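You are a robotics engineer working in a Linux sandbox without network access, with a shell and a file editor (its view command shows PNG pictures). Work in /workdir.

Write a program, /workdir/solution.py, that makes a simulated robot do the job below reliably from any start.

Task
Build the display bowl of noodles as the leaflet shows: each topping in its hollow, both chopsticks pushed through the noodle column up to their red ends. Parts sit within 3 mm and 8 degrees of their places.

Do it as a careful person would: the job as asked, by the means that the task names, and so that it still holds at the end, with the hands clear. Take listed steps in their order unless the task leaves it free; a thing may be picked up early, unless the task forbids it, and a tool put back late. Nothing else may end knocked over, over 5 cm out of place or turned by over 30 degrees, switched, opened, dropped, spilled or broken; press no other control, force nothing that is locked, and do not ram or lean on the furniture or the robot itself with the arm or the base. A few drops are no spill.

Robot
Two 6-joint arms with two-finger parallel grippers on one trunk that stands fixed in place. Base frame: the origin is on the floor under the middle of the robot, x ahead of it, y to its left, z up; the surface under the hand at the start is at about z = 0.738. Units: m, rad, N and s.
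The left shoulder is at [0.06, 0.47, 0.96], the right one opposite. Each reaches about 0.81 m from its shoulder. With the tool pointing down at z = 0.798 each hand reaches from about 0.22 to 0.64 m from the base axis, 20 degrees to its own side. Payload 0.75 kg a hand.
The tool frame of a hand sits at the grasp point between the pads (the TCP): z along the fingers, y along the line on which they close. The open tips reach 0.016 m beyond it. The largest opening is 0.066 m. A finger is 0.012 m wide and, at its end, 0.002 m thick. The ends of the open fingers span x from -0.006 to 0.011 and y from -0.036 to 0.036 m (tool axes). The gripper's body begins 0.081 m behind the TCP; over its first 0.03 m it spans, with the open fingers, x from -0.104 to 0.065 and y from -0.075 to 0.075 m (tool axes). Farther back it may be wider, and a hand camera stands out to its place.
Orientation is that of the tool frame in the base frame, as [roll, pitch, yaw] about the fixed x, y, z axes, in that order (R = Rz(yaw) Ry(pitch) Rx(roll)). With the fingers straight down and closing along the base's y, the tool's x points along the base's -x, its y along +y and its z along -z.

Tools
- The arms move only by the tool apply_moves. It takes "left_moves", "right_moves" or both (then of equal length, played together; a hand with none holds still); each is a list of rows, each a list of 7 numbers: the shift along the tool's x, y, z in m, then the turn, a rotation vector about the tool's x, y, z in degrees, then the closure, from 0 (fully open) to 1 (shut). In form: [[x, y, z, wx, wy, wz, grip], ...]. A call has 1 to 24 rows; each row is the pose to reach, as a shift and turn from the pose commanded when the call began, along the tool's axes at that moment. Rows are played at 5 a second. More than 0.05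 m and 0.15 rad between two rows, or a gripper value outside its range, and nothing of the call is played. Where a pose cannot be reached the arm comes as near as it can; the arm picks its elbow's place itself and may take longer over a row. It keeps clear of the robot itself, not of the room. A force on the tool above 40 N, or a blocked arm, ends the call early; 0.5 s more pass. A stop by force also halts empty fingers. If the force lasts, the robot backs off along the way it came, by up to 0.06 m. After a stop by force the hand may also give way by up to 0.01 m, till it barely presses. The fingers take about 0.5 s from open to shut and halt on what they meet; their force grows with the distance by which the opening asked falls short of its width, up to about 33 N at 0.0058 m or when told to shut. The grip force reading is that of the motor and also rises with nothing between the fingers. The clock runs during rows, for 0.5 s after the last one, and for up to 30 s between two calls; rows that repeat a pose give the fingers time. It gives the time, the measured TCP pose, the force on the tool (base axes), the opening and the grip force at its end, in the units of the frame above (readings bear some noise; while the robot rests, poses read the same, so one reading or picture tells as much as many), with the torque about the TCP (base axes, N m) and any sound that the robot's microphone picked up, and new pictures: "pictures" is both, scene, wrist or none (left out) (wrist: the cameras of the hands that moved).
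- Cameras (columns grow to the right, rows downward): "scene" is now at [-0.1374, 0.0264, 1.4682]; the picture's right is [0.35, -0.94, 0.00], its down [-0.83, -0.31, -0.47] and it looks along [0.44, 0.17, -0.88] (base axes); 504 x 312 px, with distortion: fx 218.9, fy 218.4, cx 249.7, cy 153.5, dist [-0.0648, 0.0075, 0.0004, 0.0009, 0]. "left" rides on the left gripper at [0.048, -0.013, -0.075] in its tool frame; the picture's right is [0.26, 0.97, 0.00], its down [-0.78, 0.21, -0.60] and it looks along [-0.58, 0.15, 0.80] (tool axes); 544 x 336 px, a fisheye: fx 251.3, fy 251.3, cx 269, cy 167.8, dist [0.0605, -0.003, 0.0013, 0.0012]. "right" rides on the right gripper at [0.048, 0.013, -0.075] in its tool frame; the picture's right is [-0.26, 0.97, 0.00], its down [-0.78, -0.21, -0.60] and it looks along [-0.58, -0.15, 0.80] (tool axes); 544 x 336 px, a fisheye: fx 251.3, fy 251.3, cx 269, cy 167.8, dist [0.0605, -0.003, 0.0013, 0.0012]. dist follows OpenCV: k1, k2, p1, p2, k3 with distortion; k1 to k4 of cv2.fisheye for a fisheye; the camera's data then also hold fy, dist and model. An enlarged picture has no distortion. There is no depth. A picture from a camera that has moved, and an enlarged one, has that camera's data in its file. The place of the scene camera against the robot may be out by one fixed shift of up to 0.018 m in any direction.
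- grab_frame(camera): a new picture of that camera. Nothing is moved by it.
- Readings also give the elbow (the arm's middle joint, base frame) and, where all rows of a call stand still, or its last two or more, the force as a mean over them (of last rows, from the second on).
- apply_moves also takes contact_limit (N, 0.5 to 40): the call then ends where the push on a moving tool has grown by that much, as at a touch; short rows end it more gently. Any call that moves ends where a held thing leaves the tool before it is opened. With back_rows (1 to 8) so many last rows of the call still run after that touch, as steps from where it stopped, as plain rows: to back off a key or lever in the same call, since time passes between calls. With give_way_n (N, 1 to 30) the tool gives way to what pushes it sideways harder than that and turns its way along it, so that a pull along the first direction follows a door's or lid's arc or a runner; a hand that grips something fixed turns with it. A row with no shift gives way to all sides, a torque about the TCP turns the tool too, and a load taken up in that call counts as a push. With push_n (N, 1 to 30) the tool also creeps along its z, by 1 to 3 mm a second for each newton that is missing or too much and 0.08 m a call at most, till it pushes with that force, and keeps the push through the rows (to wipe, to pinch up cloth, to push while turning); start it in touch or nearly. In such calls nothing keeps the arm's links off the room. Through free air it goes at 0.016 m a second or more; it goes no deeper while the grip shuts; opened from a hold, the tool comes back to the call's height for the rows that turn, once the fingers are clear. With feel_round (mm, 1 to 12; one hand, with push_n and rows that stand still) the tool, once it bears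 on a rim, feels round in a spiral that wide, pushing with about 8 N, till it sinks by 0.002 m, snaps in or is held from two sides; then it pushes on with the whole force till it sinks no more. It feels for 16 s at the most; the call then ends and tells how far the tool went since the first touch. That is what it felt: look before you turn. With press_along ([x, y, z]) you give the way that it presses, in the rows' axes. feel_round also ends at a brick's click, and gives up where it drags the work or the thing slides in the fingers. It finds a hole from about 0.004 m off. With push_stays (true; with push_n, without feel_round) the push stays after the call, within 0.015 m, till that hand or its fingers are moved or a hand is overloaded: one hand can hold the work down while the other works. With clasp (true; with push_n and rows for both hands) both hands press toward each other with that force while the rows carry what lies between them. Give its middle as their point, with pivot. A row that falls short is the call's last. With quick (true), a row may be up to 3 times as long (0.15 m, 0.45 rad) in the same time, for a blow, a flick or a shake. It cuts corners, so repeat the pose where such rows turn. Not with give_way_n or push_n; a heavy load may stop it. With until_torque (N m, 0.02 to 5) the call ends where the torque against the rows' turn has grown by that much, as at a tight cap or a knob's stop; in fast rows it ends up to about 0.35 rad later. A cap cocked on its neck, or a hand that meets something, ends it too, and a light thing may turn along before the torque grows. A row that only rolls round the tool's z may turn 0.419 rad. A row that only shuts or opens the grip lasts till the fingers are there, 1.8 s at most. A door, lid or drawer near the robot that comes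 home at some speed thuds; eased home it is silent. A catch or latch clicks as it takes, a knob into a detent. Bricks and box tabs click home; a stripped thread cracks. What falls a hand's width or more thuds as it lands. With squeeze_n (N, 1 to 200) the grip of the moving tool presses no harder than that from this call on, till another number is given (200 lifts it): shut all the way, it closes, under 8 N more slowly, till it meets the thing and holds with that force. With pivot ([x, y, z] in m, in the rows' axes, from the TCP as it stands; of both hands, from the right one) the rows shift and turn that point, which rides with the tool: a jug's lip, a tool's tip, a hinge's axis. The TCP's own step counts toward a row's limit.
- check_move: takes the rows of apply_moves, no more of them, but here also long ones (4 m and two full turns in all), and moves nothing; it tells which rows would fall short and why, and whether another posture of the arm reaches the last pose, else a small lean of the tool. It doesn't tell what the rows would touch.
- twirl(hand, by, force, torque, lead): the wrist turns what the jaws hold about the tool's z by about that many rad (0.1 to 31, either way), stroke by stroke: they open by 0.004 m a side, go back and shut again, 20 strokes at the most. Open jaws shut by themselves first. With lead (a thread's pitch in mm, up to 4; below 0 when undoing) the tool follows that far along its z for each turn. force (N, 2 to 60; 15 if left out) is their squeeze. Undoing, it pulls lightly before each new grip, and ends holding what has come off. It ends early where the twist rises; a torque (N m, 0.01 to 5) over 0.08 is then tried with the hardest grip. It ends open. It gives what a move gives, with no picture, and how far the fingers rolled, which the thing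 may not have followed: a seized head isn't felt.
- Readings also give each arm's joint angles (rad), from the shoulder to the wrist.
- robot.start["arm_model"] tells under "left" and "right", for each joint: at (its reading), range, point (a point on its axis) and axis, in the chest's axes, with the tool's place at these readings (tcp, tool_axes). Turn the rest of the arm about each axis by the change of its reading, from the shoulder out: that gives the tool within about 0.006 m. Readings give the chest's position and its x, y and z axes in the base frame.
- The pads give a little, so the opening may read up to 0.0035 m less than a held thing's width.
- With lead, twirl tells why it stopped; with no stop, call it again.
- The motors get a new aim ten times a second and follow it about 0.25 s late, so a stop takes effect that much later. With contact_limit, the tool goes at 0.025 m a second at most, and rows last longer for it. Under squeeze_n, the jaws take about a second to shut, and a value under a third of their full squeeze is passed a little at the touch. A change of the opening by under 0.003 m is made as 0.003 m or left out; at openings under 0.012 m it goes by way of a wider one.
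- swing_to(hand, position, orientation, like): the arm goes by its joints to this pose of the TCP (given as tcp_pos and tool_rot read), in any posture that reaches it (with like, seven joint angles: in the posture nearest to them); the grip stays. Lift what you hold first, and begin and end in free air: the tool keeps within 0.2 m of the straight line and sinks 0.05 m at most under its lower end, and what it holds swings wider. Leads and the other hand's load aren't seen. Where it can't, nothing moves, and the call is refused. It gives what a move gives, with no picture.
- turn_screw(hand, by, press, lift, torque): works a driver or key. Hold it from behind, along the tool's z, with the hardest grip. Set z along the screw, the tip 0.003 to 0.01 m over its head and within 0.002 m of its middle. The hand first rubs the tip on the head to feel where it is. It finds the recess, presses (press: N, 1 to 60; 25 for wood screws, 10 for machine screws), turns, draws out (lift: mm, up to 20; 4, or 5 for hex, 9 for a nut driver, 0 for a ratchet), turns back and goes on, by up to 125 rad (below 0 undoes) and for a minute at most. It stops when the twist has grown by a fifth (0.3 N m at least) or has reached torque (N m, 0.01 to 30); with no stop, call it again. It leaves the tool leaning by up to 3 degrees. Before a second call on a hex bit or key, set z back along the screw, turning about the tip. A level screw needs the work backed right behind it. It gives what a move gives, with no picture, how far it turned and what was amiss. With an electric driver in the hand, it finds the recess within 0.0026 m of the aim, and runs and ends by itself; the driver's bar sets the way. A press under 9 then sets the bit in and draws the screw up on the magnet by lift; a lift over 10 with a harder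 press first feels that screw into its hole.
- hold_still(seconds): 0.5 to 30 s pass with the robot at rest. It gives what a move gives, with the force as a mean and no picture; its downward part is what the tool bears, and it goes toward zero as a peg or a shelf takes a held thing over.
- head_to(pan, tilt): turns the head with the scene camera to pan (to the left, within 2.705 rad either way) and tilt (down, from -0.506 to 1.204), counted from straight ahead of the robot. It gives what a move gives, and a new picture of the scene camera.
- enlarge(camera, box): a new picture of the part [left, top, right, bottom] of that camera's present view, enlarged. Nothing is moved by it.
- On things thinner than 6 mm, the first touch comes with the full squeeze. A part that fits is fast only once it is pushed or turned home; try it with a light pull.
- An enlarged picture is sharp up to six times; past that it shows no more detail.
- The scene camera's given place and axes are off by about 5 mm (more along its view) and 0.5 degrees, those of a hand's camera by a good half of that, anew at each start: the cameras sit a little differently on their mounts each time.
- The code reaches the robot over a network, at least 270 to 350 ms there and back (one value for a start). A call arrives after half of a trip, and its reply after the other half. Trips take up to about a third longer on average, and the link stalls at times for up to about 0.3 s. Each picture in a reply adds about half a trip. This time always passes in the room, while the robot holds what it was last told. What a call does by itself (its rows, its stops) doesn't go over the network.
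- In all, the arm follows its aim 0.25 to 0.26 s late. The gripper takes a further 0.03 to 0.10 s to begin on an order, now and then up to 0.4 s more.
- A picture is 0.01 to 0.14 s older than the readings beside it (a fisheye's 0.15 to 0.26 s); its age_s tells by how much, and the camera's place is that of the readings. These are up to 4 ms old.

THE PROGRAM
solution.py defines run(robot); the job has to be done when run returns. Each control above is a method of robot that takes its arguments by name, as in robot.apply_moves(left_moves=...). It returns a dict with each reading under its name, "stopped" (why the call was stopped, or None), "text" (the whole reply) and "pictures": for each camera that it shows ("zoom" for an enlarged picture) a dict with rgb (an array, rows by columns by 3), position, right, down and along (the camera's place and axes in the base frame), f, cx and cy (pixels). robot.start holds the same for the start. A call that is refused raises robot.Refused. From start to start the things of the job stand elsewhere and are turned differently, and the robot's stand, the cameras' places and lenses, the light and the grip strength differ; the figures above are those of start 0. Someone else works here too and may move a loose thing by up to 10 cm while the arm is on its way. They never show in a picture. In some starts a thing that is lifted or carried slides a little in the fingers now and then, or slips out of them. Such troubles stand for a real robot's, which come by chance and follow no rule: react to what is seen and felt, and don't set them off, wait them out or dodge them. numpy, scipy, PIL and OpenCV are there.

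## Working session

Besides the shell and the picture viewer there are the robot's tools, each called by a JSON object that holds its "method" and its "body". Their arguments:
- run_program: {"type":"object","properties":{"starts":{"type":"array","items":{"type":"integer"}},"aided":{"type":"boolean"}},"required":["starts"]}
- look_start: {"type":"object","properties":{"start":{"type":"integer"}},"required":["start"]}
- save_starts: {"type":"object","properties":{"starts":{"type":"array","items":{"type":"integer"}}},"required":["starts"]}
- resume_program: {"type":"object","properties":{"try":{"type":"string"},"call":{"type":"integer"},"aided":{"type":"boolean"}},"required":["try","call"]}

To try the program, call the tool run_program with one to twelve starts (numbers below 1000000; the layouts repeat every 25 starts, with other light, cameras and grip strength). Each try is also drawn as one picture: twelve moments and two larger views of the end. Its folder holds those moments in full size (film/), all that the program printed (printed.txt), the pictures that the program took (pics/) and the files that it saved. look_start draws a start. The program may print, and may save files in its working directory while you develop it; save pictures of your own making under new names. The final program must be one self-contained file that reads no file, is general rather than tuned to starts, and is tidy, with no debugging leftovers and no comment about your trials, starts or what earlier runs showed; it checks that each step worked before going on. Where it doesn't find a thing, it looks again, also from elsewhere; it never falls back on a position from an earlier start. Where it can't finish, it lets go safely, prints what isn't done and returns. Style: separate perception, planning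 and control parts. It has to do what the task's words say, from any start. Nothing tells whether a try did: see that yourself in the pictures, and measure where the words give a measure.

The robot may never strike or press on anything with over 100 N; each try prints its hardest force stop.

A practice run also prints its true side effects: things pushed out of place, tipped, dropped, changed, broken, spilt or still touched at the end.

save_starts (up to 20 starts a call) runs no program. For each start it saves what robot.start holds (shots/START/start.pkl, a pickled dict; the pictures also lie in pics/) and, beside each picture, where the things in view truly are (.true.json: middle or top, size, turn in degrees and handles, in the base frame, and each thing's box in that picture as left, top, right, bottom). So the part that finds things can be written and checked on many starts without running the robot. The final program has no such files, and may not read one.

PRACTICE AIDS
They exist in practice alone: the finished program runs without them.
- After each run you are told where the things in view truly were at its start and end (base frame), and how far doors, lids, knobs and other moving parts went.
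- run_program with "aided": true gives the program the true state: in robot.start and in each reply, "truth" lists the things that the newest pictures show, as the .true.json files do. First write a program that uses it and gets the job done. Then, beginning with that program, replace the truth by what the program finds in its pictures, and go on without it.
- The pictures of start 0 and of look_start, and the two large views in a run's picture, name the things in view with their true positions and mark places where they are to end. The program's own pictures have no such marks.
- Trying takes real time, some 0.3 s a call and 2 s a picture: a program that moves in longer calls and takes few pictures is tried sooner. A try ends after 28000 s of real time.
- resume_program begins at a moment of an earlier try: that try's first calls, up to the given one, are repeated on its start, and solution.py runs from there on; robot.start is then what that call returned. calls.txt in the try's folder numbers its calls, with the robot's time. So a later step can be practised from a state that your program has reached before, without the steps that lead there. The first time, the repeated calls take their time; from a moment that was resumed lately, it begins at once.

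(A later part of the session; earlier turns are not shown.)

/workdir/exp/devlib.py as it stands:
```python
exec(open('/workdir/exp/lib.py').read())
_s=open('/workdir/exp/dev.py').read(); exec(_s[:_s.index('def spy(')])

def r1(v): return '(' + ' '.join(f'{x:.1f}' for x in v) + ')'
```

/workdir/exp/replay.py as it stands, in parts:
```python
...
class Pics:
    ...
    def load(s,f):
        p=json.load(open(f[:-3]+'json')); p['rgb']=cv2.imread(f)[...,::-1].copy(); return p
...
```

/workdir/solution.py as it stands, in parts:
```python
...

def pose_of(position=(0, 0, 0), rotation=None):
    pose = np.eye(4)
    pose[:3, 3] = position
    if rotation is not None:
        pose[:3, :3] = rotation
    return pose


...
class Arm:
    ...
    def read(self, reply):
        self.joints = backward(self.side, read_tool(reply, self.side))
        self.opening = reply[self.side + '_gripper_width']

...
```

View /tmp/bam.png

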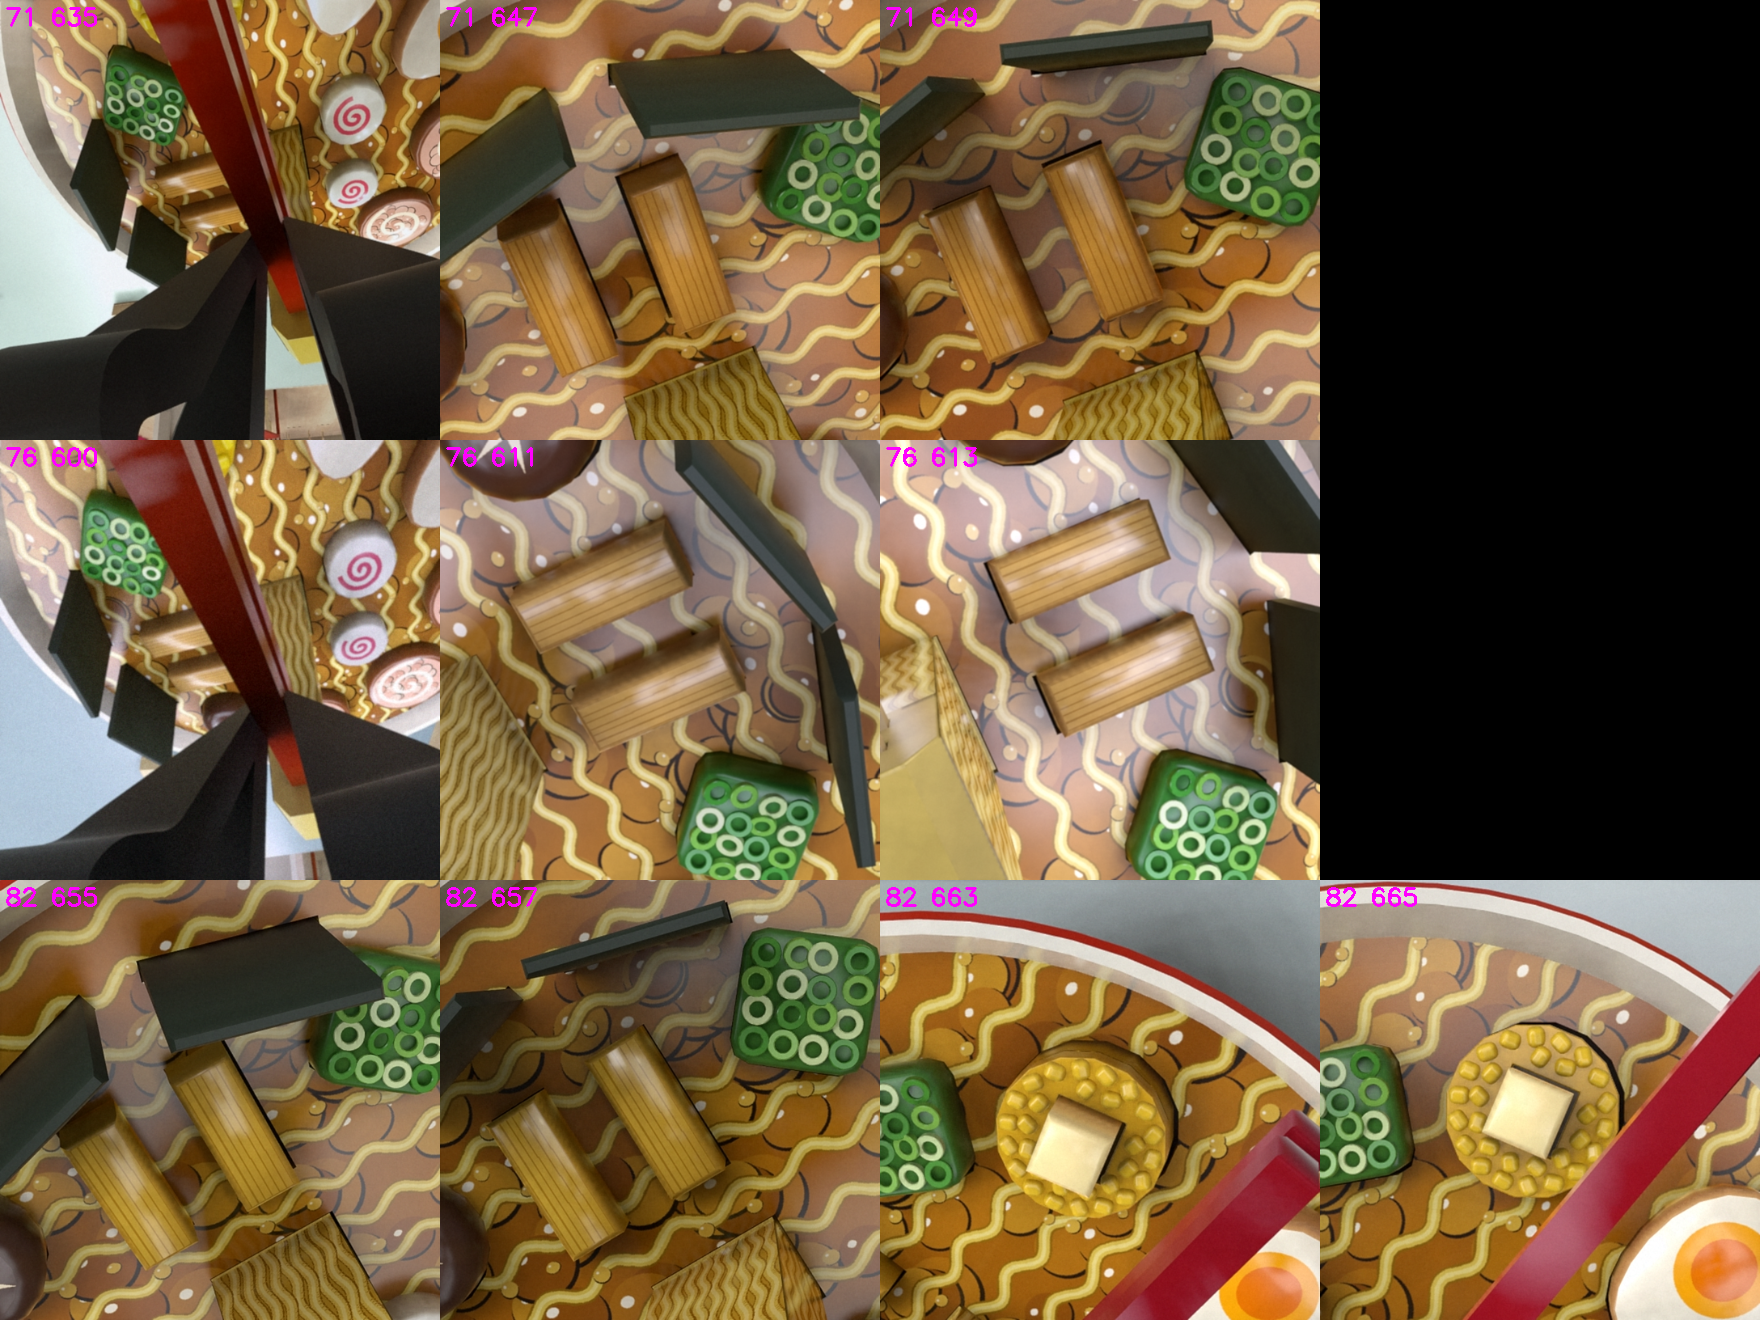

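{"method": "run_program", "body": {"starts": [90,91,92,93,99,100,105,110,113,114,144,295], "aided": false}}

```text
start 90: the program ran to its end; ended at 1306 s after 580 calls; force stops 0; side effects: none; picture: runs/044_start90/film.png
truly, at the start (base frame, m): red display bowl middle [0.444, -0.116, 0.786], turned -85.0 degrees; plastic pork slice middle [0.338, 0.37, 0.751], turned -178.0 degrees; plastic pork slice middle [0.277, 0.09, 0.751], turned 125.0 degrees; plastic pork slice middle [0.348, 0.181, 0.751], turned -12.0 degrees; plastic egg half middle [0.41, 0.097, 0.752], turned 128.0 degrees; plastic egg half middle [0.623, 0.337, 0.752], turned -94.0 degrees; plastic fish cake middle [0.652, 0.098, 0.751], turned -63.0 degrees; plastic fish cake middle [0.353, 0.293, 0.751], turned -107.0 degrees; plastic mushroom middle [0.294, 0.255, 0.754], turned 158.0 degrees; plastic sweetcorn heap middle [0.653, -0.278, 0.751], turned 91.0 degrees; plastic butter cube middle [0.461, -0.357, 0.751], turned 49.0 degrees; plastic spring onion heap middle [0.332, -0.349, 0.751], turned 146.0 degrees; plastic bamboo shoot middle [0.495, -0.288, 0.752], turned -142.0 degrees; plastic bamboo shoot middle [0.431, -0.526, 0.752], turned 176.0 degrees; plastic seaweed sheet middle [0.532, 0.184, 0.781], turned -69.0 degrees; plastic seaweed sheet middle [0.504, 0.259, 0.781], turned -69.0 degrees
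truly, at the end (base frame, m): red display bowl middle [0.35, 0.016, 0.786], turned -77.0 degrees; plastic pork slice middle [0.281, 0.067, 0.817], turned 94.0 degrees; plastic pork slice middle [0.264, 0.004, 0.817], turned 114.0 degrees; plastic pork slice middle [0.336, 0.101, 0.817], turned -83.0 degrees; plastic egg half middle [0.339, -0.07, 0.818], turned 83.0 degrees; plastic egg half middle [0.293, -0.048, 0.818], turned 48.0 degrees; plastic fish cake middle [0.317, 0.034, 0.817], turned 178.0 degrees; plastic fish cake middle [0.326, -0.011, 0.817], turned -138.0 degrees; plastic mushroom middle [0.394, 0.093, 0.82], turned 131.0 degrees; plastic sweetcorn heap middle [0.396, -0.06, 0.817], turned 30.0 degrees; plastic butter cube middle [0.396, -0.06, 0.828], turned -60.0 degrees; plastic spring onion heap middle [0.423, -0.02, 0.817], turned 153.0 degrees; plastic bamboo shoot middle [0.408, 0.021, 0.818], turned 13.0 degrees; plastic bamboo shoot middle [0.402, 0.051, 0.818], turned 13.0 degrees; plastic seaweed sheet middle [0.451, 0.011, 0.829], turned -93.0 degrees; plastic seaweed sheet middle [0.438, 0.065, 0.829], turned 119.0 degrees
Done: all parts sit in their places.

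start 91: the program ran to its end; ended at 1301 s after 592 calls; force stops 0; side effects: none; picture: runs/044_start91/film.png
truly, at the start (base frame, m): red display bowl middle [0.496, -0.043, 0.787], turned -93.0 degrees; plastic pork slice middle [0.502, 0.392, 0.753], turned 31.0 degrees; plastic pork slice middle [0.27, 0.231, 0.753], turned 169.0 degrees; plastic pork slice middle [0.368, 0.258, 0.753], turned -4.0 degrees; plastic egg half middle [0.291, 0.075, 0.754], turned -142.0 degrees; plastic egg half middle [0.363, 0.163, 0.754], turned -142.0 degrees; plastic fish cake middle [0.613, 0.201, 0.753], turned -60.0 degrees; plastic fish cake middle [0.445, 0.227, 0.753], turned 114.0 degrees; plastic mushroom middle [0.265, 0.33, 0.755], turned 169.0 degrees; plastic sweetcorn heap middle [0.358, -0.46, 0.753], turned 168.0 degrees; plastic butter cube middle [0.314, -0.39, 0.753], turned -101.0 degrees; plastic spring onion heap middle [0.297, -0.317, 0.753], turned -36.0 degrees; plastic bamboo shoot middle [0.382, -0.279, 0.753], turned 107.0 degrees; plastic bamboo shoot middle [0.604, -0.304, 0.753], turned -65.0 degrees; plastic seaweed sheet middle [0.531, 0.212, 0.783], turned -83.0 degrees; plastic seaweed sheet middle [0.521, 0.291, 0.783], turned -83.0 degrees
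truly, at the end (base frame, m): red display bowl middle [0.377, 0.045, 0.787], turned -76.0 degrees; plastic pork slice middle [0.307, 0.096, 0.819], turned -19.0 degrees; plastic pork slice middle [0.291, 0.033, 0.819], turned 115.0 degrees; plastic pork slice middle [0.362, 0.131, 0.819], turned -85.0 degrees; plastic egg half middle [0.32, -0.02, 0.82], turned 49.0 degrees; plastic egg half middle [0.366, -0.041, 0.82], turned 83.0 degrees; plastic fish cake middle [0.343, 0.064, 0.819], turned 66.0 degrees; plastic fish cake middle [0.353, 0.018, 0.819], turned -47.0 degrees; plastic mushroom middle [0.42, 0.122, 0.821], turned 131.0 degrees; plastic sweetcorn heap middle [0.423, -0.03, 0.819], turned 30.0 degrees; plastic butter cube middle [0.423, -0.03, 0.83], turned 120.0 degrees; plastic spring onion heap middle [0.45, 0.01, 0.819], turned 153.0 degrees; plastic bamboo shoot middle [0.435, 0.052, 0.819], turned -166.0 degrees; plastic bamboo shoot middle [0.428, 0.081, 0.819], turned 14.0 degrees; plastic seaweed sheet middle [0.477, 0.041, 0.831], turned 88.0 degrees; plastic seaweed sheet middle [0.465, 0.095, 0.831], turned 120.0 degrees
Looking again: stopped in row 15 (left hand): the held thing left the tool; the commanded pose is now the measured one.
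Done: all parts sit in their places.

start 92: the program ran to its end; ended at 1270 s after 592 calls; force stops 0; side effects: none; picture: runs/044_start92/film.png
truly, at the start (base frame, m): red display bowl middle [0.442, 0.088, 0.782], turned -90.0 degrees; plastic pork slice middle [0.325, 0.387, 0.747], turned 66.0 degrees; plastic pork slice middle [0.483, 0.469, 0.747], turned 115.0 degrees; plastic pork slice middle [0.263, 0.477, 0.747], turned -5.0 degrees; plastic egg half middle [0.411, 0.349, 0.748], turned -14.0 degrees; plastic egg half middle [0.667, 0.33, 0.748], turned 52.0 degrees; plastic fish cake middle [0.402, 0.412, 0.747], turned 129.0 degrees; plastic fish cake middle [0.33, 0.526, 0.747], turned 133.0 degrees; plastic mushroom middle [0.57, 0.512, 0.75], turned 150.0 degrees; plastic sweetcorn heap middle [0.369, -0.292, 0.747], turned -7.0 degrees; plastic butter cube middle [0.578, -0.08, 0.747], turned 113.0 degrees; plastic spring onion heap middle [0.356, -0.118, 0.747], turned 179.0 degrees; plastic bamboo shoot middle [0.449, -0.093, 0.748], turned 129.0 degrees; plastic bamboo shoot middle [0.252, 0.076, 0.748], turned -32.0 degrees; plastic seaweed sheet middle [0.529, 0.309, 0.777], turned -86.0 degrees; plastic seaweed sheet middle [0.523, 0.388, 0.777], turned -86.0 degrees
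truly, at the end (base frame, m): red display bowl middle [0.358, 0.042, 0.782], turned -76.0 degrees; plastic pork slice middle [0.343, 0.127, 0.813], turned -16.0 degrees; plastic pork slice middle [0.271, 0.03, 0.813], turned 25.0 degrees; plastic pork slice middle [0.288, 0.094, 0.813], turned -87.0 degrees; plastic egg half middle [0.301, -0.023, 0.814], turned 49.0 degrees; plastic egg half middle [0.347, -0.043, 0.814], turned 83.0 degrees; plastic fish cake middle [0.333, 0.015, 0.813], turned 88.0 degrees; plastic fish cake middle [0.324, 0.06, 0.813], turned -2.0 degrees; plastic mushroom middle [0.402, 0.119, 0.816], turned 87.0 degrees; plastic sweetcorn heap middle [0.404, -0.034, 0.813], turned -60.0 degrees; plastic butter cube middle [0.404, -0.033, 0.824], turned 120.0 degrees; plastic spring onion heap middle [0.43, 0.007, 0.813], turned 63.0 degrees; plastic bamboo shoot middle [0.416, 0.049, 0.814], turned 14.0 degrees; plastic bamboo shoot middle [0.408, 0.077, 0.814], turned -166.0 degrees; plastic seaweed sheet middle [0.458, 0.037, 0.825], turned 88.0 degrees; plastic seaweed sheet middle [0.444, 0.09, 0.825], turned -60.0 degrees
Done: all parts sit in their places.

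start 93: the program ran to its end; ended at 1447 s after 678 calls; force stops 0; side effects: none; picture: runs/044_start93/film.png
truly, at the start (base frame, m): red display bowl middle [0.502, -0.007, 0.786], turned -93.0 degrees; plastic pork slice middle [0.416, 0.364, 0.752], turned -99.0 degrees; plastic pork slice middle [0.332, 0.238, 0.752], turned 164.0 degrees; plastic pork slice middle [0.414, 0.447, 0.752], turned -29.0 degrees; plastic egg half middle [0.31, -0.1, 0.753], turned -159.0 degrees; plastic egg half middle [0.684, 0.279, 0.753], turned -109.0 degrees; plastic fish cake middle [0.304, 0.106, 0.752], turned 31.0 degrees; plastic fish cake middle [0.31, 0.008, 0.752], turned 169.0 degrees; plastic mushroom middle [0.6, 0.377, 0.754], turned -114.0 degrees; plastic sweetcorn heap middle [0.382, -0.324, 0.752], turned -123.0 degrees; plastic butter cube middle [0.451, -0.197, 0.752], turned 162.0 degrees; plastic spring onion heap middle [0.297, -0.422, 0.752], turned 28.0 degrees; plastic bamboo shoot middle [0.638, -0.311, 0.752], turned -4.0 degrees; plastic bamboo shoot middle [0.313, -0.334, 0.752], turned 125.0 degrees; plastic seaweed sheet middle [0.577, 0.195, 0.782], turned -74.0 degrees; plastic seaweed sheet middle [0.555, 0.272, 0.782], turned -74.0 degrees
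truly, at the end (base frame, m): red display bowl middle [0.373, 0.014, 0.786], turned -79.0 degrees; plastic pork slice middle [0.362, 0.1, 0.818], turned -155.0 degrees; plastic pork slice middle [0.286, 0.007, 0.818], turned 136.0 degrees; plastic pork slice middle [0.305, 0.068, 0.818], turned -44.0 degrees; plastic egg half middle [0.358, -0.07, 0.819], turned 81.0 degrees; plastic egg half middle [0.313, -0.047, 0.819], turned 46.0 degrees; plastic fish cake middle [0.34, 0.035, 0.818], turned 40.0 degrees; plastic fish cake middle [0.347, -0.011, 0.818], turned 153.0 degrees; plastic mushroom middle [0.419, 0.091, 0.82], turned -163.0 degrees; plastic sweetcorn heap middle [0.416, -0.063, 0.818], turned -61.0 degrees; plastic butter cube middle [0.416, -0.063, 0.829], turned 119.0 degrees; plastic spring onion heap middle [0.444, -0.025, 0.818], turned -29.0 degrees; plastic bamboo shoot middle [0.425, 0.048, 0.818], turned 11.0 degrees; plastic bamboo shoot middle [0.431, 0.018, 0.818], turned 12.0 degrees; plastic seaweed sheet middle [0.474, 0.006, 0.83], turned -95.0 degrees; plastic seaweed sheet middle [0.462, 0.06, 0.83], turned 118.0 degrees
Looking again: the left camera does not show the bowl and the fingers.
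Done: all parts sit in their places.

start 99: the program ran to its end; ended at 1730 s after 818 calls; force stops 0; side effects: none; picture: runs/044_start99/film.png
truly, at the start (base frame, m): red display bowl middle [0.439, 0.097, 0.774], turned -97.0 degrees; plastic pork slice middle [0.333, 0.314, 0.739], turned -40.0 degrees; plastic pork slice middle [0.739, 0.457, 0.739], turned -82.0 degrees; plastic pork slice middle [0.427, 0.424, 0.739], turned 77.0 degrees; plastic egg half middle [0.507, 0.418, 0.74], turned 42.0 degrees; plastic fish cake middle [0.372, 0.528, 0.739], turned -8.0 degrees; plastic fish cake middle [0.4, 0.295, 0.739], turned -25.0 degrees; plastic mushroom middle [0.495, 0.29, 0.742], turned -107.0 degrees; plastic sweetcorn heap middle [0.605, -0.014, 0.739], turned -87.0 degrees; plastic butter cube middle [0.265, 0.026, 0.739], turned 50.0 degrees; plastic spring onion heap middle [0.367, -0.289, 0.739], turned -27.0 degrees; plastic bamboo shoot middle [0.311, -0.074, 0.74], turned -66.0 degrees; plastic bamboo shoot middle [0.327, -0.136, 0.74], turned 122.0 degrees; plastic seaweed sheet middle [0.59, 0.284, 0.769], turned -101.0 degrees; plastic seaweed sheet middle [0.605, 0.363, 0.769], turned -101.0 degrees; plastic noodle column middle [0.612, -0.244, 0.797], turned 132.0 degrees
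truly, at the end (base frame, m): red display bowl middle [0.354, 0.017, 0.774], turned -86.0 degrees; plastic pork slice middle [0.267, 0.02, 0.805], turned -54.0 degrees; plastic pork slice middle [0.355, 0.103, 0.805], turned 62.0 degrees; plastic pork slice middle [0.294, 0.079, 0.805], turned 15.0 degrees; plastic egg half middle [0.287, -0.037, 0.806], turned 39.0 degrees; plastic egg half middle [0.329, -0.065, 0.806], turned 73.0 degrees; plastic fish cake middle [0.325, 0.041, 0.805], turned -58.0 degrees; plastic fish cake middle [0.326, -0.005, 0.805], turned -39.0 degrees; plastic mushroom middle [0.41, 0.086, 0.808], turned -126.0 degrees; plastic sweetcorn heap middle [0.386, -0.066, 0.805], turned 20.0 degrees; plastic butter cube middle [0.386, -0.066, 0.816], turned -70.0 degrees; plastic spring onion heap middle [0.419, -0.031, 0.805], turned 144.0 degrees; plastic bamboo shoot middle [0.41, 0.042, 0.806], turned 4.0 degrees; plastic bamboo shoot middle [0.413, 0.013, 0.806], turned -176.0 degrees; plastic seaweed sheet middle [0.448, 0.05, 0.817], turned -71.0 degrees; plastic seaweed sheet middle [0.451, -0.004, 0.817], turned -102.0 degrees
Looking again: the egg half does not go in.
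Looking again: the chopstick does not go in.
Done: all parts sit in their places.

start 100: the program ran to its end; ended at 1320 s after 598 calls; force stops 0; side effects: none; picture: runs/044_start100/film.png
truly, at the start (base frame, m): red display bowl middle [0.474, 0.082, 0.78], turned 80.0 degrees; plastic pork slice middle [0.301, 0.304, 0.746], turned -176.0 degrees; plastic pork slice middle [0.43, 0.374, 0.746], turned -58.0 degrees; plastic pork slice middle [0.286, 0.459, 0.746], turned -4.0 degrees; plastic egg half middle [0.451, 0.288, 0.747], turned 123.0 degrees; plastic egg half middle [0.454, 0.547, 0.747], turned 28.0 degrees; plastic fish cake middle [0.351, 0.423, 0.746], turned -89.0 degrees; plastic fish cake middle [0.386, 0.586, 0.746], turned -51.0 degrees; plastic mushroom middle [0.619, 0.395, 0.748], turned 133.0 degrees; plastic sweetcorn heap middle [0.241, -0.058, 0.746], turned 156.0 degrees; plastic butter cube middle [0.213, -0.284, 0.746], turned 86.0 degrees; plastic spring onion heap middle [0.303, -0.173, 0.746], turned 148.0 degrees; plastic bamboo shoot middle [0.252, 0.111, 0.746], turned -42.0 degrees; plastic bamboo shoot middle [0.388, -0.167, 0.746], turned -106.0 degrees; plastic seaweed sheet middle [0.525, 0.312, 0.776], turned -90.0 degrees; plastic seaweed sheet middle [0.524, 0.392, 0.776], turned -90.0 degrees
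truly, at the end (base frame, m): red display bowl middle [0.342, 0.042, 0.78], turned -81.0 degrees; plastic pork slice middle [0.277, 0.099, 0.812], turned 135.0 degrees; plastic pork slice middle [0.255, 0.037, 0.812], turned -92.0 degrees; plastic pork slice middle [0.335, 0.128, 0.812], turned -1.0 degrees; plastic egg half middle [0.324, -0.042, 0.813], turned 77.0 degrees; plastic egg half middle [0.28, -0.018, 0.813], turned 44.0 degrees; plastic fish cake middle [0.316, 0.018, 0.812], turned -142.0 degrees; plastic fish cake middle [0.311, 0.063, 0.812], turned -120.0 degrees; plastic mushroom middle [0.393, 0.115, 0.814], turned -166.0 degrees; plastic sweetcorn heap middle [0.382, -0.037, 0.812], turned -155.0 degrees; plastic butter cube middle [0.382, -0.037, 0.823], turned -65.0 degrees; plastic spring onion heap middle [0.412, 0.0, 0.812], turned 150.0 degrees; plastic bamboo shoot middle [0.397, 0.072, 0.812], turned 9.0 degrees; plastic bamboo shoot middle [0.401, 0.043, 0.812], turned -171.0 degrees; plastic seaweed sheet middle [0.44, 0.029, 0.824], turned -97.0 degrees; plastic seaweed sheet middle [0.434, 0.084, 0.824], turned -65.0 degrees
Looking again: the fingers did not get the pork slice.
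Done: all parts sit in their places.

start 105: the program ran to its end; ended at 2399 s after 845 calls; force stops 0; side effects: none; picture: runs/044_start105/film.png
truly, at the start (base frame, m): red display bowl middle [0.469, -0.035, 0.778], turned -98.0 degrees; plastic pork slice middle [0.27, 0.151, 0.744], turned 79.0 degrees; plastic pork slice middle [0.414, 0.45, 0.744], turned 25.0 degrees; plastic pork slice middle [0.368, 0.259, 0.744], turned 129.0 degrees; plastic egg half middle [0.257, 0.084, 0.745], turned -171.0 degrees; plastic egg half middle [0.578, 0.338, 0.745], turned -80.0 degrees; plastic fish cake middle [0.621, 0.133, 0.744], turned -101.0 degrees; plastic fish cake middle [0.639, 0.257, 0.744], turned -87.0 degrees; plastic mushroom middle [0.374, 0.178, 0.746], turned 162.0 degrees; plastic sweetcorn heap middle [0.364, -0.374, 0.744], turned -163.0 degrees; plastic butter cube middle [0.281, -0.401, 0.744], turned 58.0 degrees; plastic spring onion heap middle [0.29, -0.215, 0.744], turned -110.0 degrees; plastic bamboo shoot middle [0.223, -0.214, 0.744], turned 135.0 degrees; plastic bamboo shoot middle [0.235, -0.327, 0.744], turned -43.0 degrees; plastic seaweed sheet middle [0.464, 0.191, 0.774], turned -110.0 degrees; plastic seaweed sheet middle [0.492, 0.266, 0.774], turned -110.0 degrees
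truly, at the end (base frame, m): red display bowl middle [0.343, 0.019, 0.778], turned -75.0 degrees; plastic pork slice middle [0.257, 0.005, 0.81], turned 93.0 degrees; plastic pork slice middle [0.326, 0.104, 0.81], turned -59.0 degrees; plastic pork slice middle [0.272, 0.068, 0.81], turned 163.0 degrees; plastic egg half middle [0.287, -0.048, 0.811], turned 50.0 degrees; plastic egg half middle [0.334, -0.067, 0.811], turned 84.0 degrees; plastic fish cake middle [0.309, 0.036, 0.81], turned 159.0 degrees; plastic fish cake middle [0.319, -0.008, 0.81], turned -91.0 degrees; plastic mushroom middle [0.385, 0.097, 0.812], turned 178.0 degrees; plastic sweetcorn heap middle [0.391, -0.056, 0.81], turned -148.0 degrees; plastic butter cube middle [0.391, -0.056, 0.821], turned -148.0 degrees; plastic spring onion heap middle [0.416, -0.015, 0.81], turned 65.0 degrees; plastic bamboo shoot middle [0.401, 0.027, 0.81], turned 15.0 degrees; plastic bamboo shoot middle [0.393, 0.056, 0.81], turned -165.0 degrees; plastic seaweed sheet middle [0.442, 0.018, 0.822], turned -91.0 degrees; plastic seaweed sheet middle [0.428, 0.07, 0.822], turned -59.0 degrees
Looking again: the bamboo shoot is not to be found.
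Looking again: the seaweed sheet is not where it was.
Done: all parts sit in their places.

start 110: the program ran to its end; ended at 1295 s after 588 calls; force stops 0; side effects: none; picture: runs/044_start110/film.png
truly, at the start (base frame, m): red display bowl middle [0.506, 0.027, 0.774], turned -3.0 degrees; plastic pork slice middle [0.478, 0.409, 0.739], turned -113.0 degrees; plastic pork slice middle [0.318, 0.076, 0.739], turned -163.0 degrees; plastic pork slice middle [0.47, 0.526, 0.739], turned 42.0 degrees; plastic egg half middle [0.458, 0.233, 0.74], turned 96.0 degrees; plastic egg half middle [0.559, 0.407, 0.74], turned -137.0 degrees; plastic fish cake middle [0.684, 0.208, 0.739], turned 50.0 degrees; plastic fish cake middle [0.399, 0.349, 0.739], turned -90.0 degrees; plastic mushroom middle [0.541, 0.293, 0.742], turned -66.0 degrees; plastic sweetcorn heap middle [0.352, -0.151, 0.739], turned -37.0 degrees; plastic butter cube middle [0.303, 0.006, 0.739], turned -147.0 degrees; plastic spring onion heap middle [0.403, -0.398, 0.739], turned 44.0 degrees; plastic bamboo shoot middle [0.357, -0.268, 0.74], turned -57.0 degrees; plastic bamboo shoot middle [0.653, -0.334, 0.74], turned -127.0 degrees; plastic seaweed sheet middle [0.628, 0.308, 0.769], turned -103.0 degrees; plastic seaweed sheet middle [0.645, 0.386, 0.769], turned -103.0 degrees
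truly, at the end (base frame, m): red display bowl middle [0.373, 0.027, 0.774], turned -76.0 degrees; plastic pork slice middle [0.303, 0.078, 0.805], turned -151.0 degrees; plastic pork slice middle [0.287, 0.016, 0.805], turned 93.0 degrees; plastic pork slice middle [0.358, 0.113, 0.805], turned -17.0 degrees; plastic egg half middle [0.361, -0.057, 0.806], turned 82.0 degrees; plastic egg half middle [0.315, -0.037, 0.806], turned 48.0 degrees; plastic fish cake middle [0.34, 0.046, 0.805], turned -70.0 degrees; plastic fish cake middle [0.348, 0.0, 0.805], turned -138.0 degrees; plastic mushroom middle [0.417, 0.104, 0.808], turned -71.0 degrees; plastic sweetcorn heap middle [0.418, -0.049, 0.805], turned -60.0 degrees; plastic butter cube middle [0.418, -0.048, 0.816], turned 120.0 degrees; plastic spring onion heap middle [0.445, -0.009, 0.805], turned -117.0 degrees; plastic bamboo shoot middle [0.431, 0.034, 0.806], turned -166.0 degrees; plastic bamboo shoot middle [0.424, 0.063, 0.806], turned -167.0 degrees; plastic seaweed sheet middle [0.459, 0.075, 0.817], turned 120.0 degrees; plastic seaweed sheet middle [0.473, 0.022, 0.817], turned 88.0 degrees
Done: all parts sit in their places.

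start 113: the program ran to its end; ended at 1391 s after 679 calls; force stops 0; side effects: none; picture: runs/044_start113/film.png
truly, at the start (base frame, m): red display bowl middle [0.576, -0.166, 0.778], turned 103.0 degrees; plastic pork slice middle [0.32, -0.034, 0.743], turned -30.0 degrees; plastic pork slice middle [0.396, 0.206, 0.743], turned -148.0 degrees; plastic pork slice middle [0.509, 0.139, 0.743], turned 69.0 degrees; plastic egg half middle [0.293, 0.27, 0.744], turned 59.0 degrees; plastic egg half middle [0.618, 0.259, 0.744], turned -25.0 degrees; plastic fish cake middle [0.48, 0.071, 0.743], turned -78.0 degrees; plastic fish cake middle [0.396, 0.119, 0.743], turned -158.0 degrees; plastic mushroom middle [0.324, 0.101, 0.746], turned -70.0 degrees; plastic sweetcorn heap middle [0.461, -0.527, 0.743], turned -156.0 degrees; plastic butter cube middle [0.704, -0.42, 0.743], turned -9.0 degrees; plastic spring onion heap middle [0.5, -0.617, 0.743], turned 123.0 degrees; plastic bamboo shoot middle [0.501, -0.389, 0.744], turned 163.0 degrees; plastic bamboo shoot middle [0.445, -0.469, 0.744], turned -160.0 degrees; plastic seaweed sheet middle [0.592, 0.048, 0.773], turned -86.0 degrees; plastic seaweed sheet middle [0.586, 0.127, 0.773], turned -86.0 degrees
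truly, at the end (base frame, m): red display bowl middle [0.355, 0.023, 0.778], turned -83.0 degrees; plastic pork slice middle [0.269, 0.02, 0.809], turned -26.0 degrees; plastic pork slice middle [0.35, 0.11, 0.809], turned -136.0 degrees; plastic pork slice middle [0.291, 0.081, 0.809], turned 43.0 degrees; plastic egg half middle [0.335, -0.061, 0.81], turned 76.0 degrees; plastic egg half middle [0.292, -0.036, 0.81], turned 42.0 degrees; plastic fish cake middle [0.328, -0.001, 0.809], turned 36.0 degrees; plastic fish cake middle [0.324, 0.044, 0.809], turned -166.0 degrees; plastic mushroom middle [0.407, 0.094, 0.812], turned -55.0 degrees; plastic sweetcorn heap middle [0.393, -0.058, 0.809], turned -66.0 degrees; plastic butter cube middle [0.393, -0.057, 0.82], turned 114.0 degrees; plastic spring onion heap middle [0.424, -0.021, 0.809], turned 58.0 degrees; plastic bamboo shoot middle [0.41, 0.052, 0.81], turned 7.0 degrees; plastic bamboo shoot middle [0.414, 0.023, 0.81], turned -173.0 degrees; plastic seaweed sheet middle [0.447, 0.062, 0.821], turned -66.0 degrees; plastic seaweed sheet middle [0.453, 0.008, 0.821], turned -99.0 degrees
Done: all parts sit in their places.

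start 114: the program ran to its end; ended at 1140 s after 544 calls; force stops 0; side effects: none; picture: runs/044_start114/film.png
truly, at the start (base frame, m): red display bowl middle [0.423, 0.007, 0.786], turned -87.0 degrees; plastic pork slice middle [0.423, 0.257, 0.752], turned 147.0 degrees; plastic pork slice middle [0.528, 0.497, 0.752], turned 24.0 degrees; plastic pork slice middle [0.437, 0.391, 0.752], turned -11.0 degrees; plastic egg half middle [0.687, 0.212, 0.753], turned -13.0 degrees; plastic egg half middle [0.675, 0.422, 0.753], turned -155.0 degrees; plastic fish cake middle [0.449, 0.483, 0.752], turned 152.0 degrees; plastic fish cake middle [0.614, 0.122, 0.752], turned 19.0 degrees; plastic mushroom middle [0.501, 0.342, 0.754], turned -33.0 degrees; plastic sweetcorn heap middle [0.372, -0.271, 0.752], turned 23.0 degrees; plastic butter cube middle [0.405, -0.417, 0.752], turned 164.0 degrees; plastic spring onion heap middle [0.614, -0.255, 0.752], turned -51.0 degrees; plastic bamboo shoot middle [0.274, -0.37, 0.752], turned 114.0 degrees; plastic bamboo shoot middle [0.498, -0.476, 0.752], turned -37.0 degrees; plastic seaweed sheet middle [0.604, 0.244, 0.782], turned -93.0 degrees; plastic seaweed sheet middle [0.608, 0.324, 0.782], turned -93.0 degrees
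truly, at the end (base frame, m): red display bowl middle [0.366, 0.043, 0.786], turned -87.0 degrees; plastic pork slice middle [0.368, 0.13, 0.818], turned 132.0 degrees; plastic pork slice middle [0.307, 0.106, 0.818], turned -7.0 degrees; plastic pork slice middle [0.279, 0.048, 0.818], turned -72.0 degrees; plastic egg half middle [0.34, -0.039, 0.819], turned 72.0 degrees; plastic egg half middle [0.298, -0.01, 0.819], turned 39.0 degrees; plastic fish cake middle [0.338, 0.021, 0.818], turned 100.0 degrees; plastic fish cake middle [0.337, 0.067, 0.818], turned 166.0 degrees; plastic mushroom middle [0.423, 0.111, 0.82], turned -59.0 degrees; plastic sweetcorn heap middle [0.397, -0.04, 0.818], turned 20.0 degrees; plastic butter cube middle [0.398, -0.04, 0.829], turned -160.0 degrees; plastic spring onion heap middle [0.431, -0.006, 0.818], turned -37.0 degrees; plastic bamboo shoot middle [0.422, 0.068, 0.818], turned -177.0 degrees; plastic seaweed sheet middle [0.464, 0.021, 0.83], turned -102.0 degrees; plastic seaweed sheet middle [0.459, 0.076, 0.83], turned -71.0 degrees; plastic noodle column middle [0.374, 0.044, 0.861], turned -87.0 degrees
Done: all parts sit in their places.

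start 144: the program ran to its end; ended at 1606 s after 688 calls; force stops 0; side effects: none; picture: runs/044_start144/film.png
truly, at the start (base frame, m): red display bowl middle [0.415, 0.16, 0.78], turned -86.0 degrees; plastic pork slice middle [0.225, 0.516, 0.745], turned -86.0 degrees; plastic pork slice middle [0.236, 0.38, 0.745], turned 88.0 degrees; plastic pork slice middle [0.244, 0.653, 0.745], turned 23.0 degrees; plastic egg half middle [0.32, 0.482, 0.746], turned -44.0 degrees; plastic egg half middle [0.4, 0.631, 0.746], turned -3.0 degrees; plastic fish cake middle [0.216, 0.222, 0.745], turned -43.0 degrees; plastic fish cake middle [0.583, 0.262, 0.745], turned 6.0 degrees; plastic mushroom middle [0.392, 0.555, 0.748], turned 71.0 degrees; plastic sweetcorn heap middle [0.222, 0.148, 0.745], turned 149.0 degrees; plastic spring onion heap middle [0.319, -0.169, 0.745], turned 149.0 degrees; plastic bamboo shoot middle [0.247, -0.065, 0.746], turned -12.0 degrees; plastic bamboo shoot middle [0.334, -0.047, 0.746], turned -19.0 degrees; plastic seaweed sheet middle [0.477, 0.403, 0.775], turned -97.0 degrees; plastic seaweed sheet middle [0.486, 0.483, 0.775], turned -97.0 degrees; plastic noodle column middle [0.43, -0.319, 0.803], turned -149.0 degrees
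truly, at the end (base frame, m): red display bowl middle [0.314, 0.091, 0.78], turned -83.0 degrees; plastic pork slice middle [0.309, 0.178, 0.811], turned -134.0 degrees; plastic pork slice middle [0.25, 0.15, 0.811], turned 42.0 degrees; plastic pork slice middle [0.227, 0.089, 0.811], turned -26.0 degrees; plastic egg half middle [0.293, 0.008, 0.812], turned 76.0 degrees; plastic egg half middle [0.25, 0.033, 0.812], turned 42.0 degrees; plastic fish cake middle [0.283, 0.113, 0.811], turned -9.0 degrees; plastic fish cake middle [0.287, 0.068, 0.811], turned -54.0 degrees; plastic mushroom middle [0.366, 0.163, 0.814], turned -10.0 degrees; plastic sweetcorn heap middle [0.351, 0.01, 0.811], turned 114.0 degrees; plastic butter cube middle [0.35, 0.01, 0.822], turned -66.0 degrees; plastic spring onion heap middle [0.382, 0.048, 0.811], turned 148.0 degrees; plastic bamboo shoot middle [0.373, 0.091, 0.812], turned 7.0 degrees; plastic bamboo shoot middle [0.369, 0.121, 0.812], turned 7.0 degrees; plastic seaweed sheet middle [0.413, 0.076, 0.823], turned -99.0 degrees; plastic seaweed sheet middle [0.405, 0.131, 0.823], turned -67.0 degrees
Looking again: the left camera does not show the bowl and the fingers.
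Done: all parts sit in their places.

start 295: the program ran to its end; ended at 1838 s after 836 calls; force stops 0; side effects: none; picture: runs/044_start295/film.png
truly, at the start (base frame, m): red display bowl middle [0.477, 0.151, 0.79], turned -85.0 degrees; plastic pork slice middle [0.321, 0.374, 0.756], turned -54.0 degrees; plastic pork slice middle [0.4, 0.492, 0.756], turned 138.0 degrees; plastic pork slice middle [0.291, 0.572, 0.756], turned 25.0 degrees; plastic egg half middle [0.519, 0.591, 0.757], turned 108.0 degrees; plastic fish cake middle [0.597, 0.382, 0.756], turned -43.0 degrees; plastic fish cake middle [0.682, 0.264, 0.756], turned 63.0 degrees; plastic mushroom middle [0.495, 0.345, 0.758], turned -102.0 degrees; plastic sweetcorn heap middle [0.553, -0.043, 0.756], turned 138.0 degrees; plastic butter cube middle [0.621, -0.013, 0.756], turned 171.0 degrees; plastic spring onion heap middle [0.463, -0.182, 0.756], turned 35.0 degrees; plastic bamboo shoot middle [0.347, -0.283, 0.756], turned 110.0 degrees; plastic bamboo shoot middle [0.687, -0.101, 0.756], turned 104.0 degrees; plastic seaweed sheet middle [0.687, 0.358, 0.786], turned -88.0 degrees; plastic seaweed sheet middle [0.684, 0.438, 0.786], turned -88.0 degrees; plastic noodle column middle [0.449, -0.05, 0.813], turned 113.0 degrees
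truly, at the end (base frame, m): red display bowl middle [0.355, 0.032, 0.79], turned -88.0 degrees; plastic pork slice middle [0.297, 0.097, 0.822], turned -142.0 degrees; plastic pork slice middle [0.269, 0.039, 0.822], turned -10.0 degrees; plastic pork slice middle [0.358, 0.12, 0.822], turned -92.0 degrees; plastic egg half middle [0.287, -0.019, 0.823], turned 37.0 degrees; plastic egg half middle [0.328, -0.049, 0.823], turned 70.0 degrees; plastic fish cake middle [0.327, 0.011, 0.822], turned -105.0 degrees; plastic fish cake middle [0.327, 0.058, 0.822], turned 31.0 degrees; plastic mushroom middle [0.413, 0.1, 0.824], turned -130.0 degrees; plastic sweetcorn heap middle [0.385, -0.051, 0.822], turned 20.0 degrees; plastic butter cube middle [0.386, -0.05, 0.833], turned 20.0 degrees; plastic spring onion heap middle [0.419, -0.017, 0.822], turned -38.0 degrees; plastic bamboo shoot middle [0.412, 0.057, 0.822], turned -178.0 degrees; plastic seaweed sheet middle [0.449, 0.063, 0.834], turned -72.0 degrees; plastic seaweed sheet middle [0.452, 0.009, 0.834], turned -104.0 degrees; plastic noodle column middle [0.363, 0.033, 0.865], turned 92.0 degrees
Looking again: the bamboo shoot cannot be taken as it lies.
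Looking again: stopped in row 12 (left hand): the held thing left the tool; the commanded pose is now the measured one.
Looking again: stopped in row 7 (left hand): the held thing left the tool; the commanded pose is now the measured one.
Looking again: the butter cube cannot be taken as it lies.
Looking again: the butter cube cannot be taken as it lies.
Looking again: the chopstick is not where it was.
Done: all parts sit in their places.
```

```bash
cd /workdir; python3 - <<'E'
import glob,cv2,numpy as np,json
ims=[]
for s in (90,91,92,93,99,100,105,110,113,114,144,295):
    f=sorted(glob.glob(f'runs/044_start{s}/pics/*_zoom.png'),key=lambda f:int(f.split('/')[-1].split('_')[0]))[-1]
    im=cv2.imread(f); im=cv2.resize(im,(630,390)); cv2.putText(im,str(s),(5,25),0,0.9,(255,0,255),2); ims.append(im)
cv2.imwrite('/tmp/ends.png',np.vstack([np.hstack(ims[k:k+3]) for k in range(0,12,3)]))
rows=[]
for s in (114,295):
    fs=[f for f in sorted(glob.glob(f'runs/044_start{s}/pics/*_zoom.png'),key=lambda f:int(f.split('/')[-1].split('_')[0]))[-9:] if json.load(open(f[:-3]+'json'))['position'][2]<1.3][-4:]
    ims=[]
    for f in fs:
        im=cv2.imread(f); k=360/max(im.shape[:2]); im=cv2.resize(im,None,fx=k,fy=k); c=np.zeros((360,360,3),np.uint8); c[:im.shape[0],:im.shape[1]]=im[:360,:360]
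        cv2.putText(c,f'{s} '+f.split('/')[-1][:3],(5,25),0,0.8,(255,0,255),2); ims.append(c)
    rows.append(np.hstack(ims+[np.zeros((360,360,3),np.uint8)]*(4-len(ims))))
cv2.imwrite('/tmp/bam.png',np.vstack(rows))
s=open('exp/t_a4.py').read()
D='''D={90:"350 16 786 -77;P 281 67 817;P 264 4 817;P 336 101 817;E 339 -70 818 83;E 293 -48 818 48;F 317 34 817;F 326 -11 817;M 394 93 820;C 396 -60 817 30;U 396 -60 828 -60;O 423 -20 817 153;B 408 21 818 13;B 402 51 818 13;S 451 11 829 -93;S 438 65 829 119",
91:"377 45 787 -76;P 307 96 819;P 291 33 819;P 362 131 819;E 320 -20 820 49;E 366 -41 820 83;F 343 64 819;F 353 18 819;M 420 122 821;C 423 -30 819 30;U 423 -30 830 120;O 450 10 819 153;B 435 52 819 -166;B 428 81 819 14;S 477 41 831 88;S 465 95 831 120",
92:"358 42 782 -76;P 343 127 813;P 271 30 813;P 288 94 813;E 301 -23 814 49;E 347 -43 814 83;F 333 15 813;F 324 60 813;M 402 119 816;C 404 -34 813 -60;U 404 -33 824 120;O 430 7 813 63;B 416 49 814 14;B 408 77 814 -166;S 458 37 825 88;S 444 90 825 -60",
93:"373 14 786 -79;P 362 100 818;P 286 7 818;P 305 68 818;E 358 -70 819 81;E 313 -47 819 46;F 340 35 818;F 347 -11 818;M 419 91 820;C 416 -63 818 -61;U 416 -63 829 119;O 444 -25 818 -29;B 425 48 818 11;B 431 18 818 12;S 474 6 830 -95;S 462 60 830 118",
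99:"354 17 774 -86;P 267 20 805;P 355 103 805;P 294 79 805;E 287 -37 806 39;E 329 -65 806 73;F 325 41 805;F 326 -5 805;M 410 86 808;C 386 -66 805 20;U 386 -66 816 -70;O 419 -31 805 144;B 410 42 806 4;B 413 13 806 -176;S 448 50 817 -71;S 451 -4 817 -102",
100:"342 42 780 -81;P 277 99 812;P 255 37 812;P 335 128 812;E 324 -42 813 77;E 280 -18 813 44;F 316 18 812;F 311 63 812;M 393 115 814;C 382 -37 812 -155;U 382 -37 823 -65;O 412 0 812 150;B 397 72 812 9;B 401 43 812 -171;S 440 29 824 -97;S 434 84 824 -65",
105:"343 19 778 -75;P 257 5 810;P 326 104 810;P 272 68 810;E 287 -48 811 50;E 334 -67 811 84;F 309 36 810;F 319 -8 810;M 385 97 812;C 391 -56 810 -148;U 391 -56 821 -148;O 416 -15 810 65;B 401 27 810 15;B 393 56 810 -165;S 442 18 822 -91;S 428 70 822 -59",
110:"373 27 774 -76;P 303 78 805;P 287 16 805;P 358 113 805;E 361 -57 806 82;E 315 -37 806 48;F 340 46 805;F 348 0 805;M 417 104 808;C 418 -49 805 -60;U 418 -48 816 120;O 445 -9 805 -117;B 431 34 806 -166;B 424 63 806 -167;S 459 75 817 120;S 473 22 817 88",
113:"355 23 778 -83;P 269 20 809;P 350 110 809;P 291 81 809;E 335 -61 810 76;E 292 -36 810 42;F 328 -1 809;F 324 44 809;M 407 94 812;C 393 -58 809 -66;U 393 -57 820 114;O 424 -21 809 58;B 410 52 810 7;B 414 23 810 -173;S 447 62 821 -66;S 453 8 821 -99",
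114:"366 43 786 -87;P 368 130 818;P 307 106 818;P 279 48 818;E 340 -39 819 72;E 298 -10 819 39;F 338 21 818;F 337 67 818;M 423 111 820;C 397 -40 818 20;U 398 -40 829 -160;O 431 -6 818 -37;B 422 68 818 -177;S 464 21 830 -102;S 459 76 830 -71;N 374 44 861 -87",
144:"314 91 780 -83;P 309 178 811;P 250 150 811;P 227 89 811;E 293 8 812 76;E 250 33 812 42;F 283 113 811;F 287 68 811;M 366 163 814;C 351 10 811 114;U 350 10 822 -66;O 382 48 811 148;B 373 91 812 7;B 369 121 812 7;S 413 76 823 -99;S 405 131 823 -67",
295:"355 32 790 -88;P 297 97 822;P 269 39 822;P 358 120 822;E 287 -19 823 37;E 328 -49 823 70;F 327 11 822;F 327 58 822;M 413 100 824;C 385 -51 822 20;U 386 -50 833 20;O 419 -17 822 -38;B 412 57 822 -178;S 449 63 834 -72;S 452 9 834 -104;N 363 33 865 92"}
'''
open('exp/t_a5.py','w').write(s[:s.index('D={')]+D+s[s.index('K=dict'):])
E
python3 exp/t_a5.py; cmp solution.py runs/044_start90/solution.py && echo "solution.py is the one that ran"
```

```text
90 worst across 2.1 mm, height 0.7 mm, turn 0.9 deg
91 worst across 1.7 mm, height 1.4 mm, turn 1.0 deg
92 worst across 2.4 mm, height 0.7 mm, turn 1.0 deg
93 worst across 2.4 mm, height 1.4 mm, turn 1.2 deg
99 worst across 1.8 mm, height 0.7 mm, turn 1.1 deg
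100 worst across 1.9 mm, height 1.4 mm, turn 1.1 deg
105 worst across 1.6 mm, height 1.4 mm, turn 0.2 deg
110 worst across 2.4 mm, height 0.7 mm, turn 1.1 deg
113 worst across 2.6 mm, height 0.7 mm, turn 1.0 deg
114 worst across 2.1 mm, height 1.4 mm, turn 1.1 deg
144 worst across 1.7 mm, height 0.7 mm, turn 1.0 deg
295 worst across 3.3 mm, height 1.4 mm, turn 1.2 deg
solution.py is the one that ran
```

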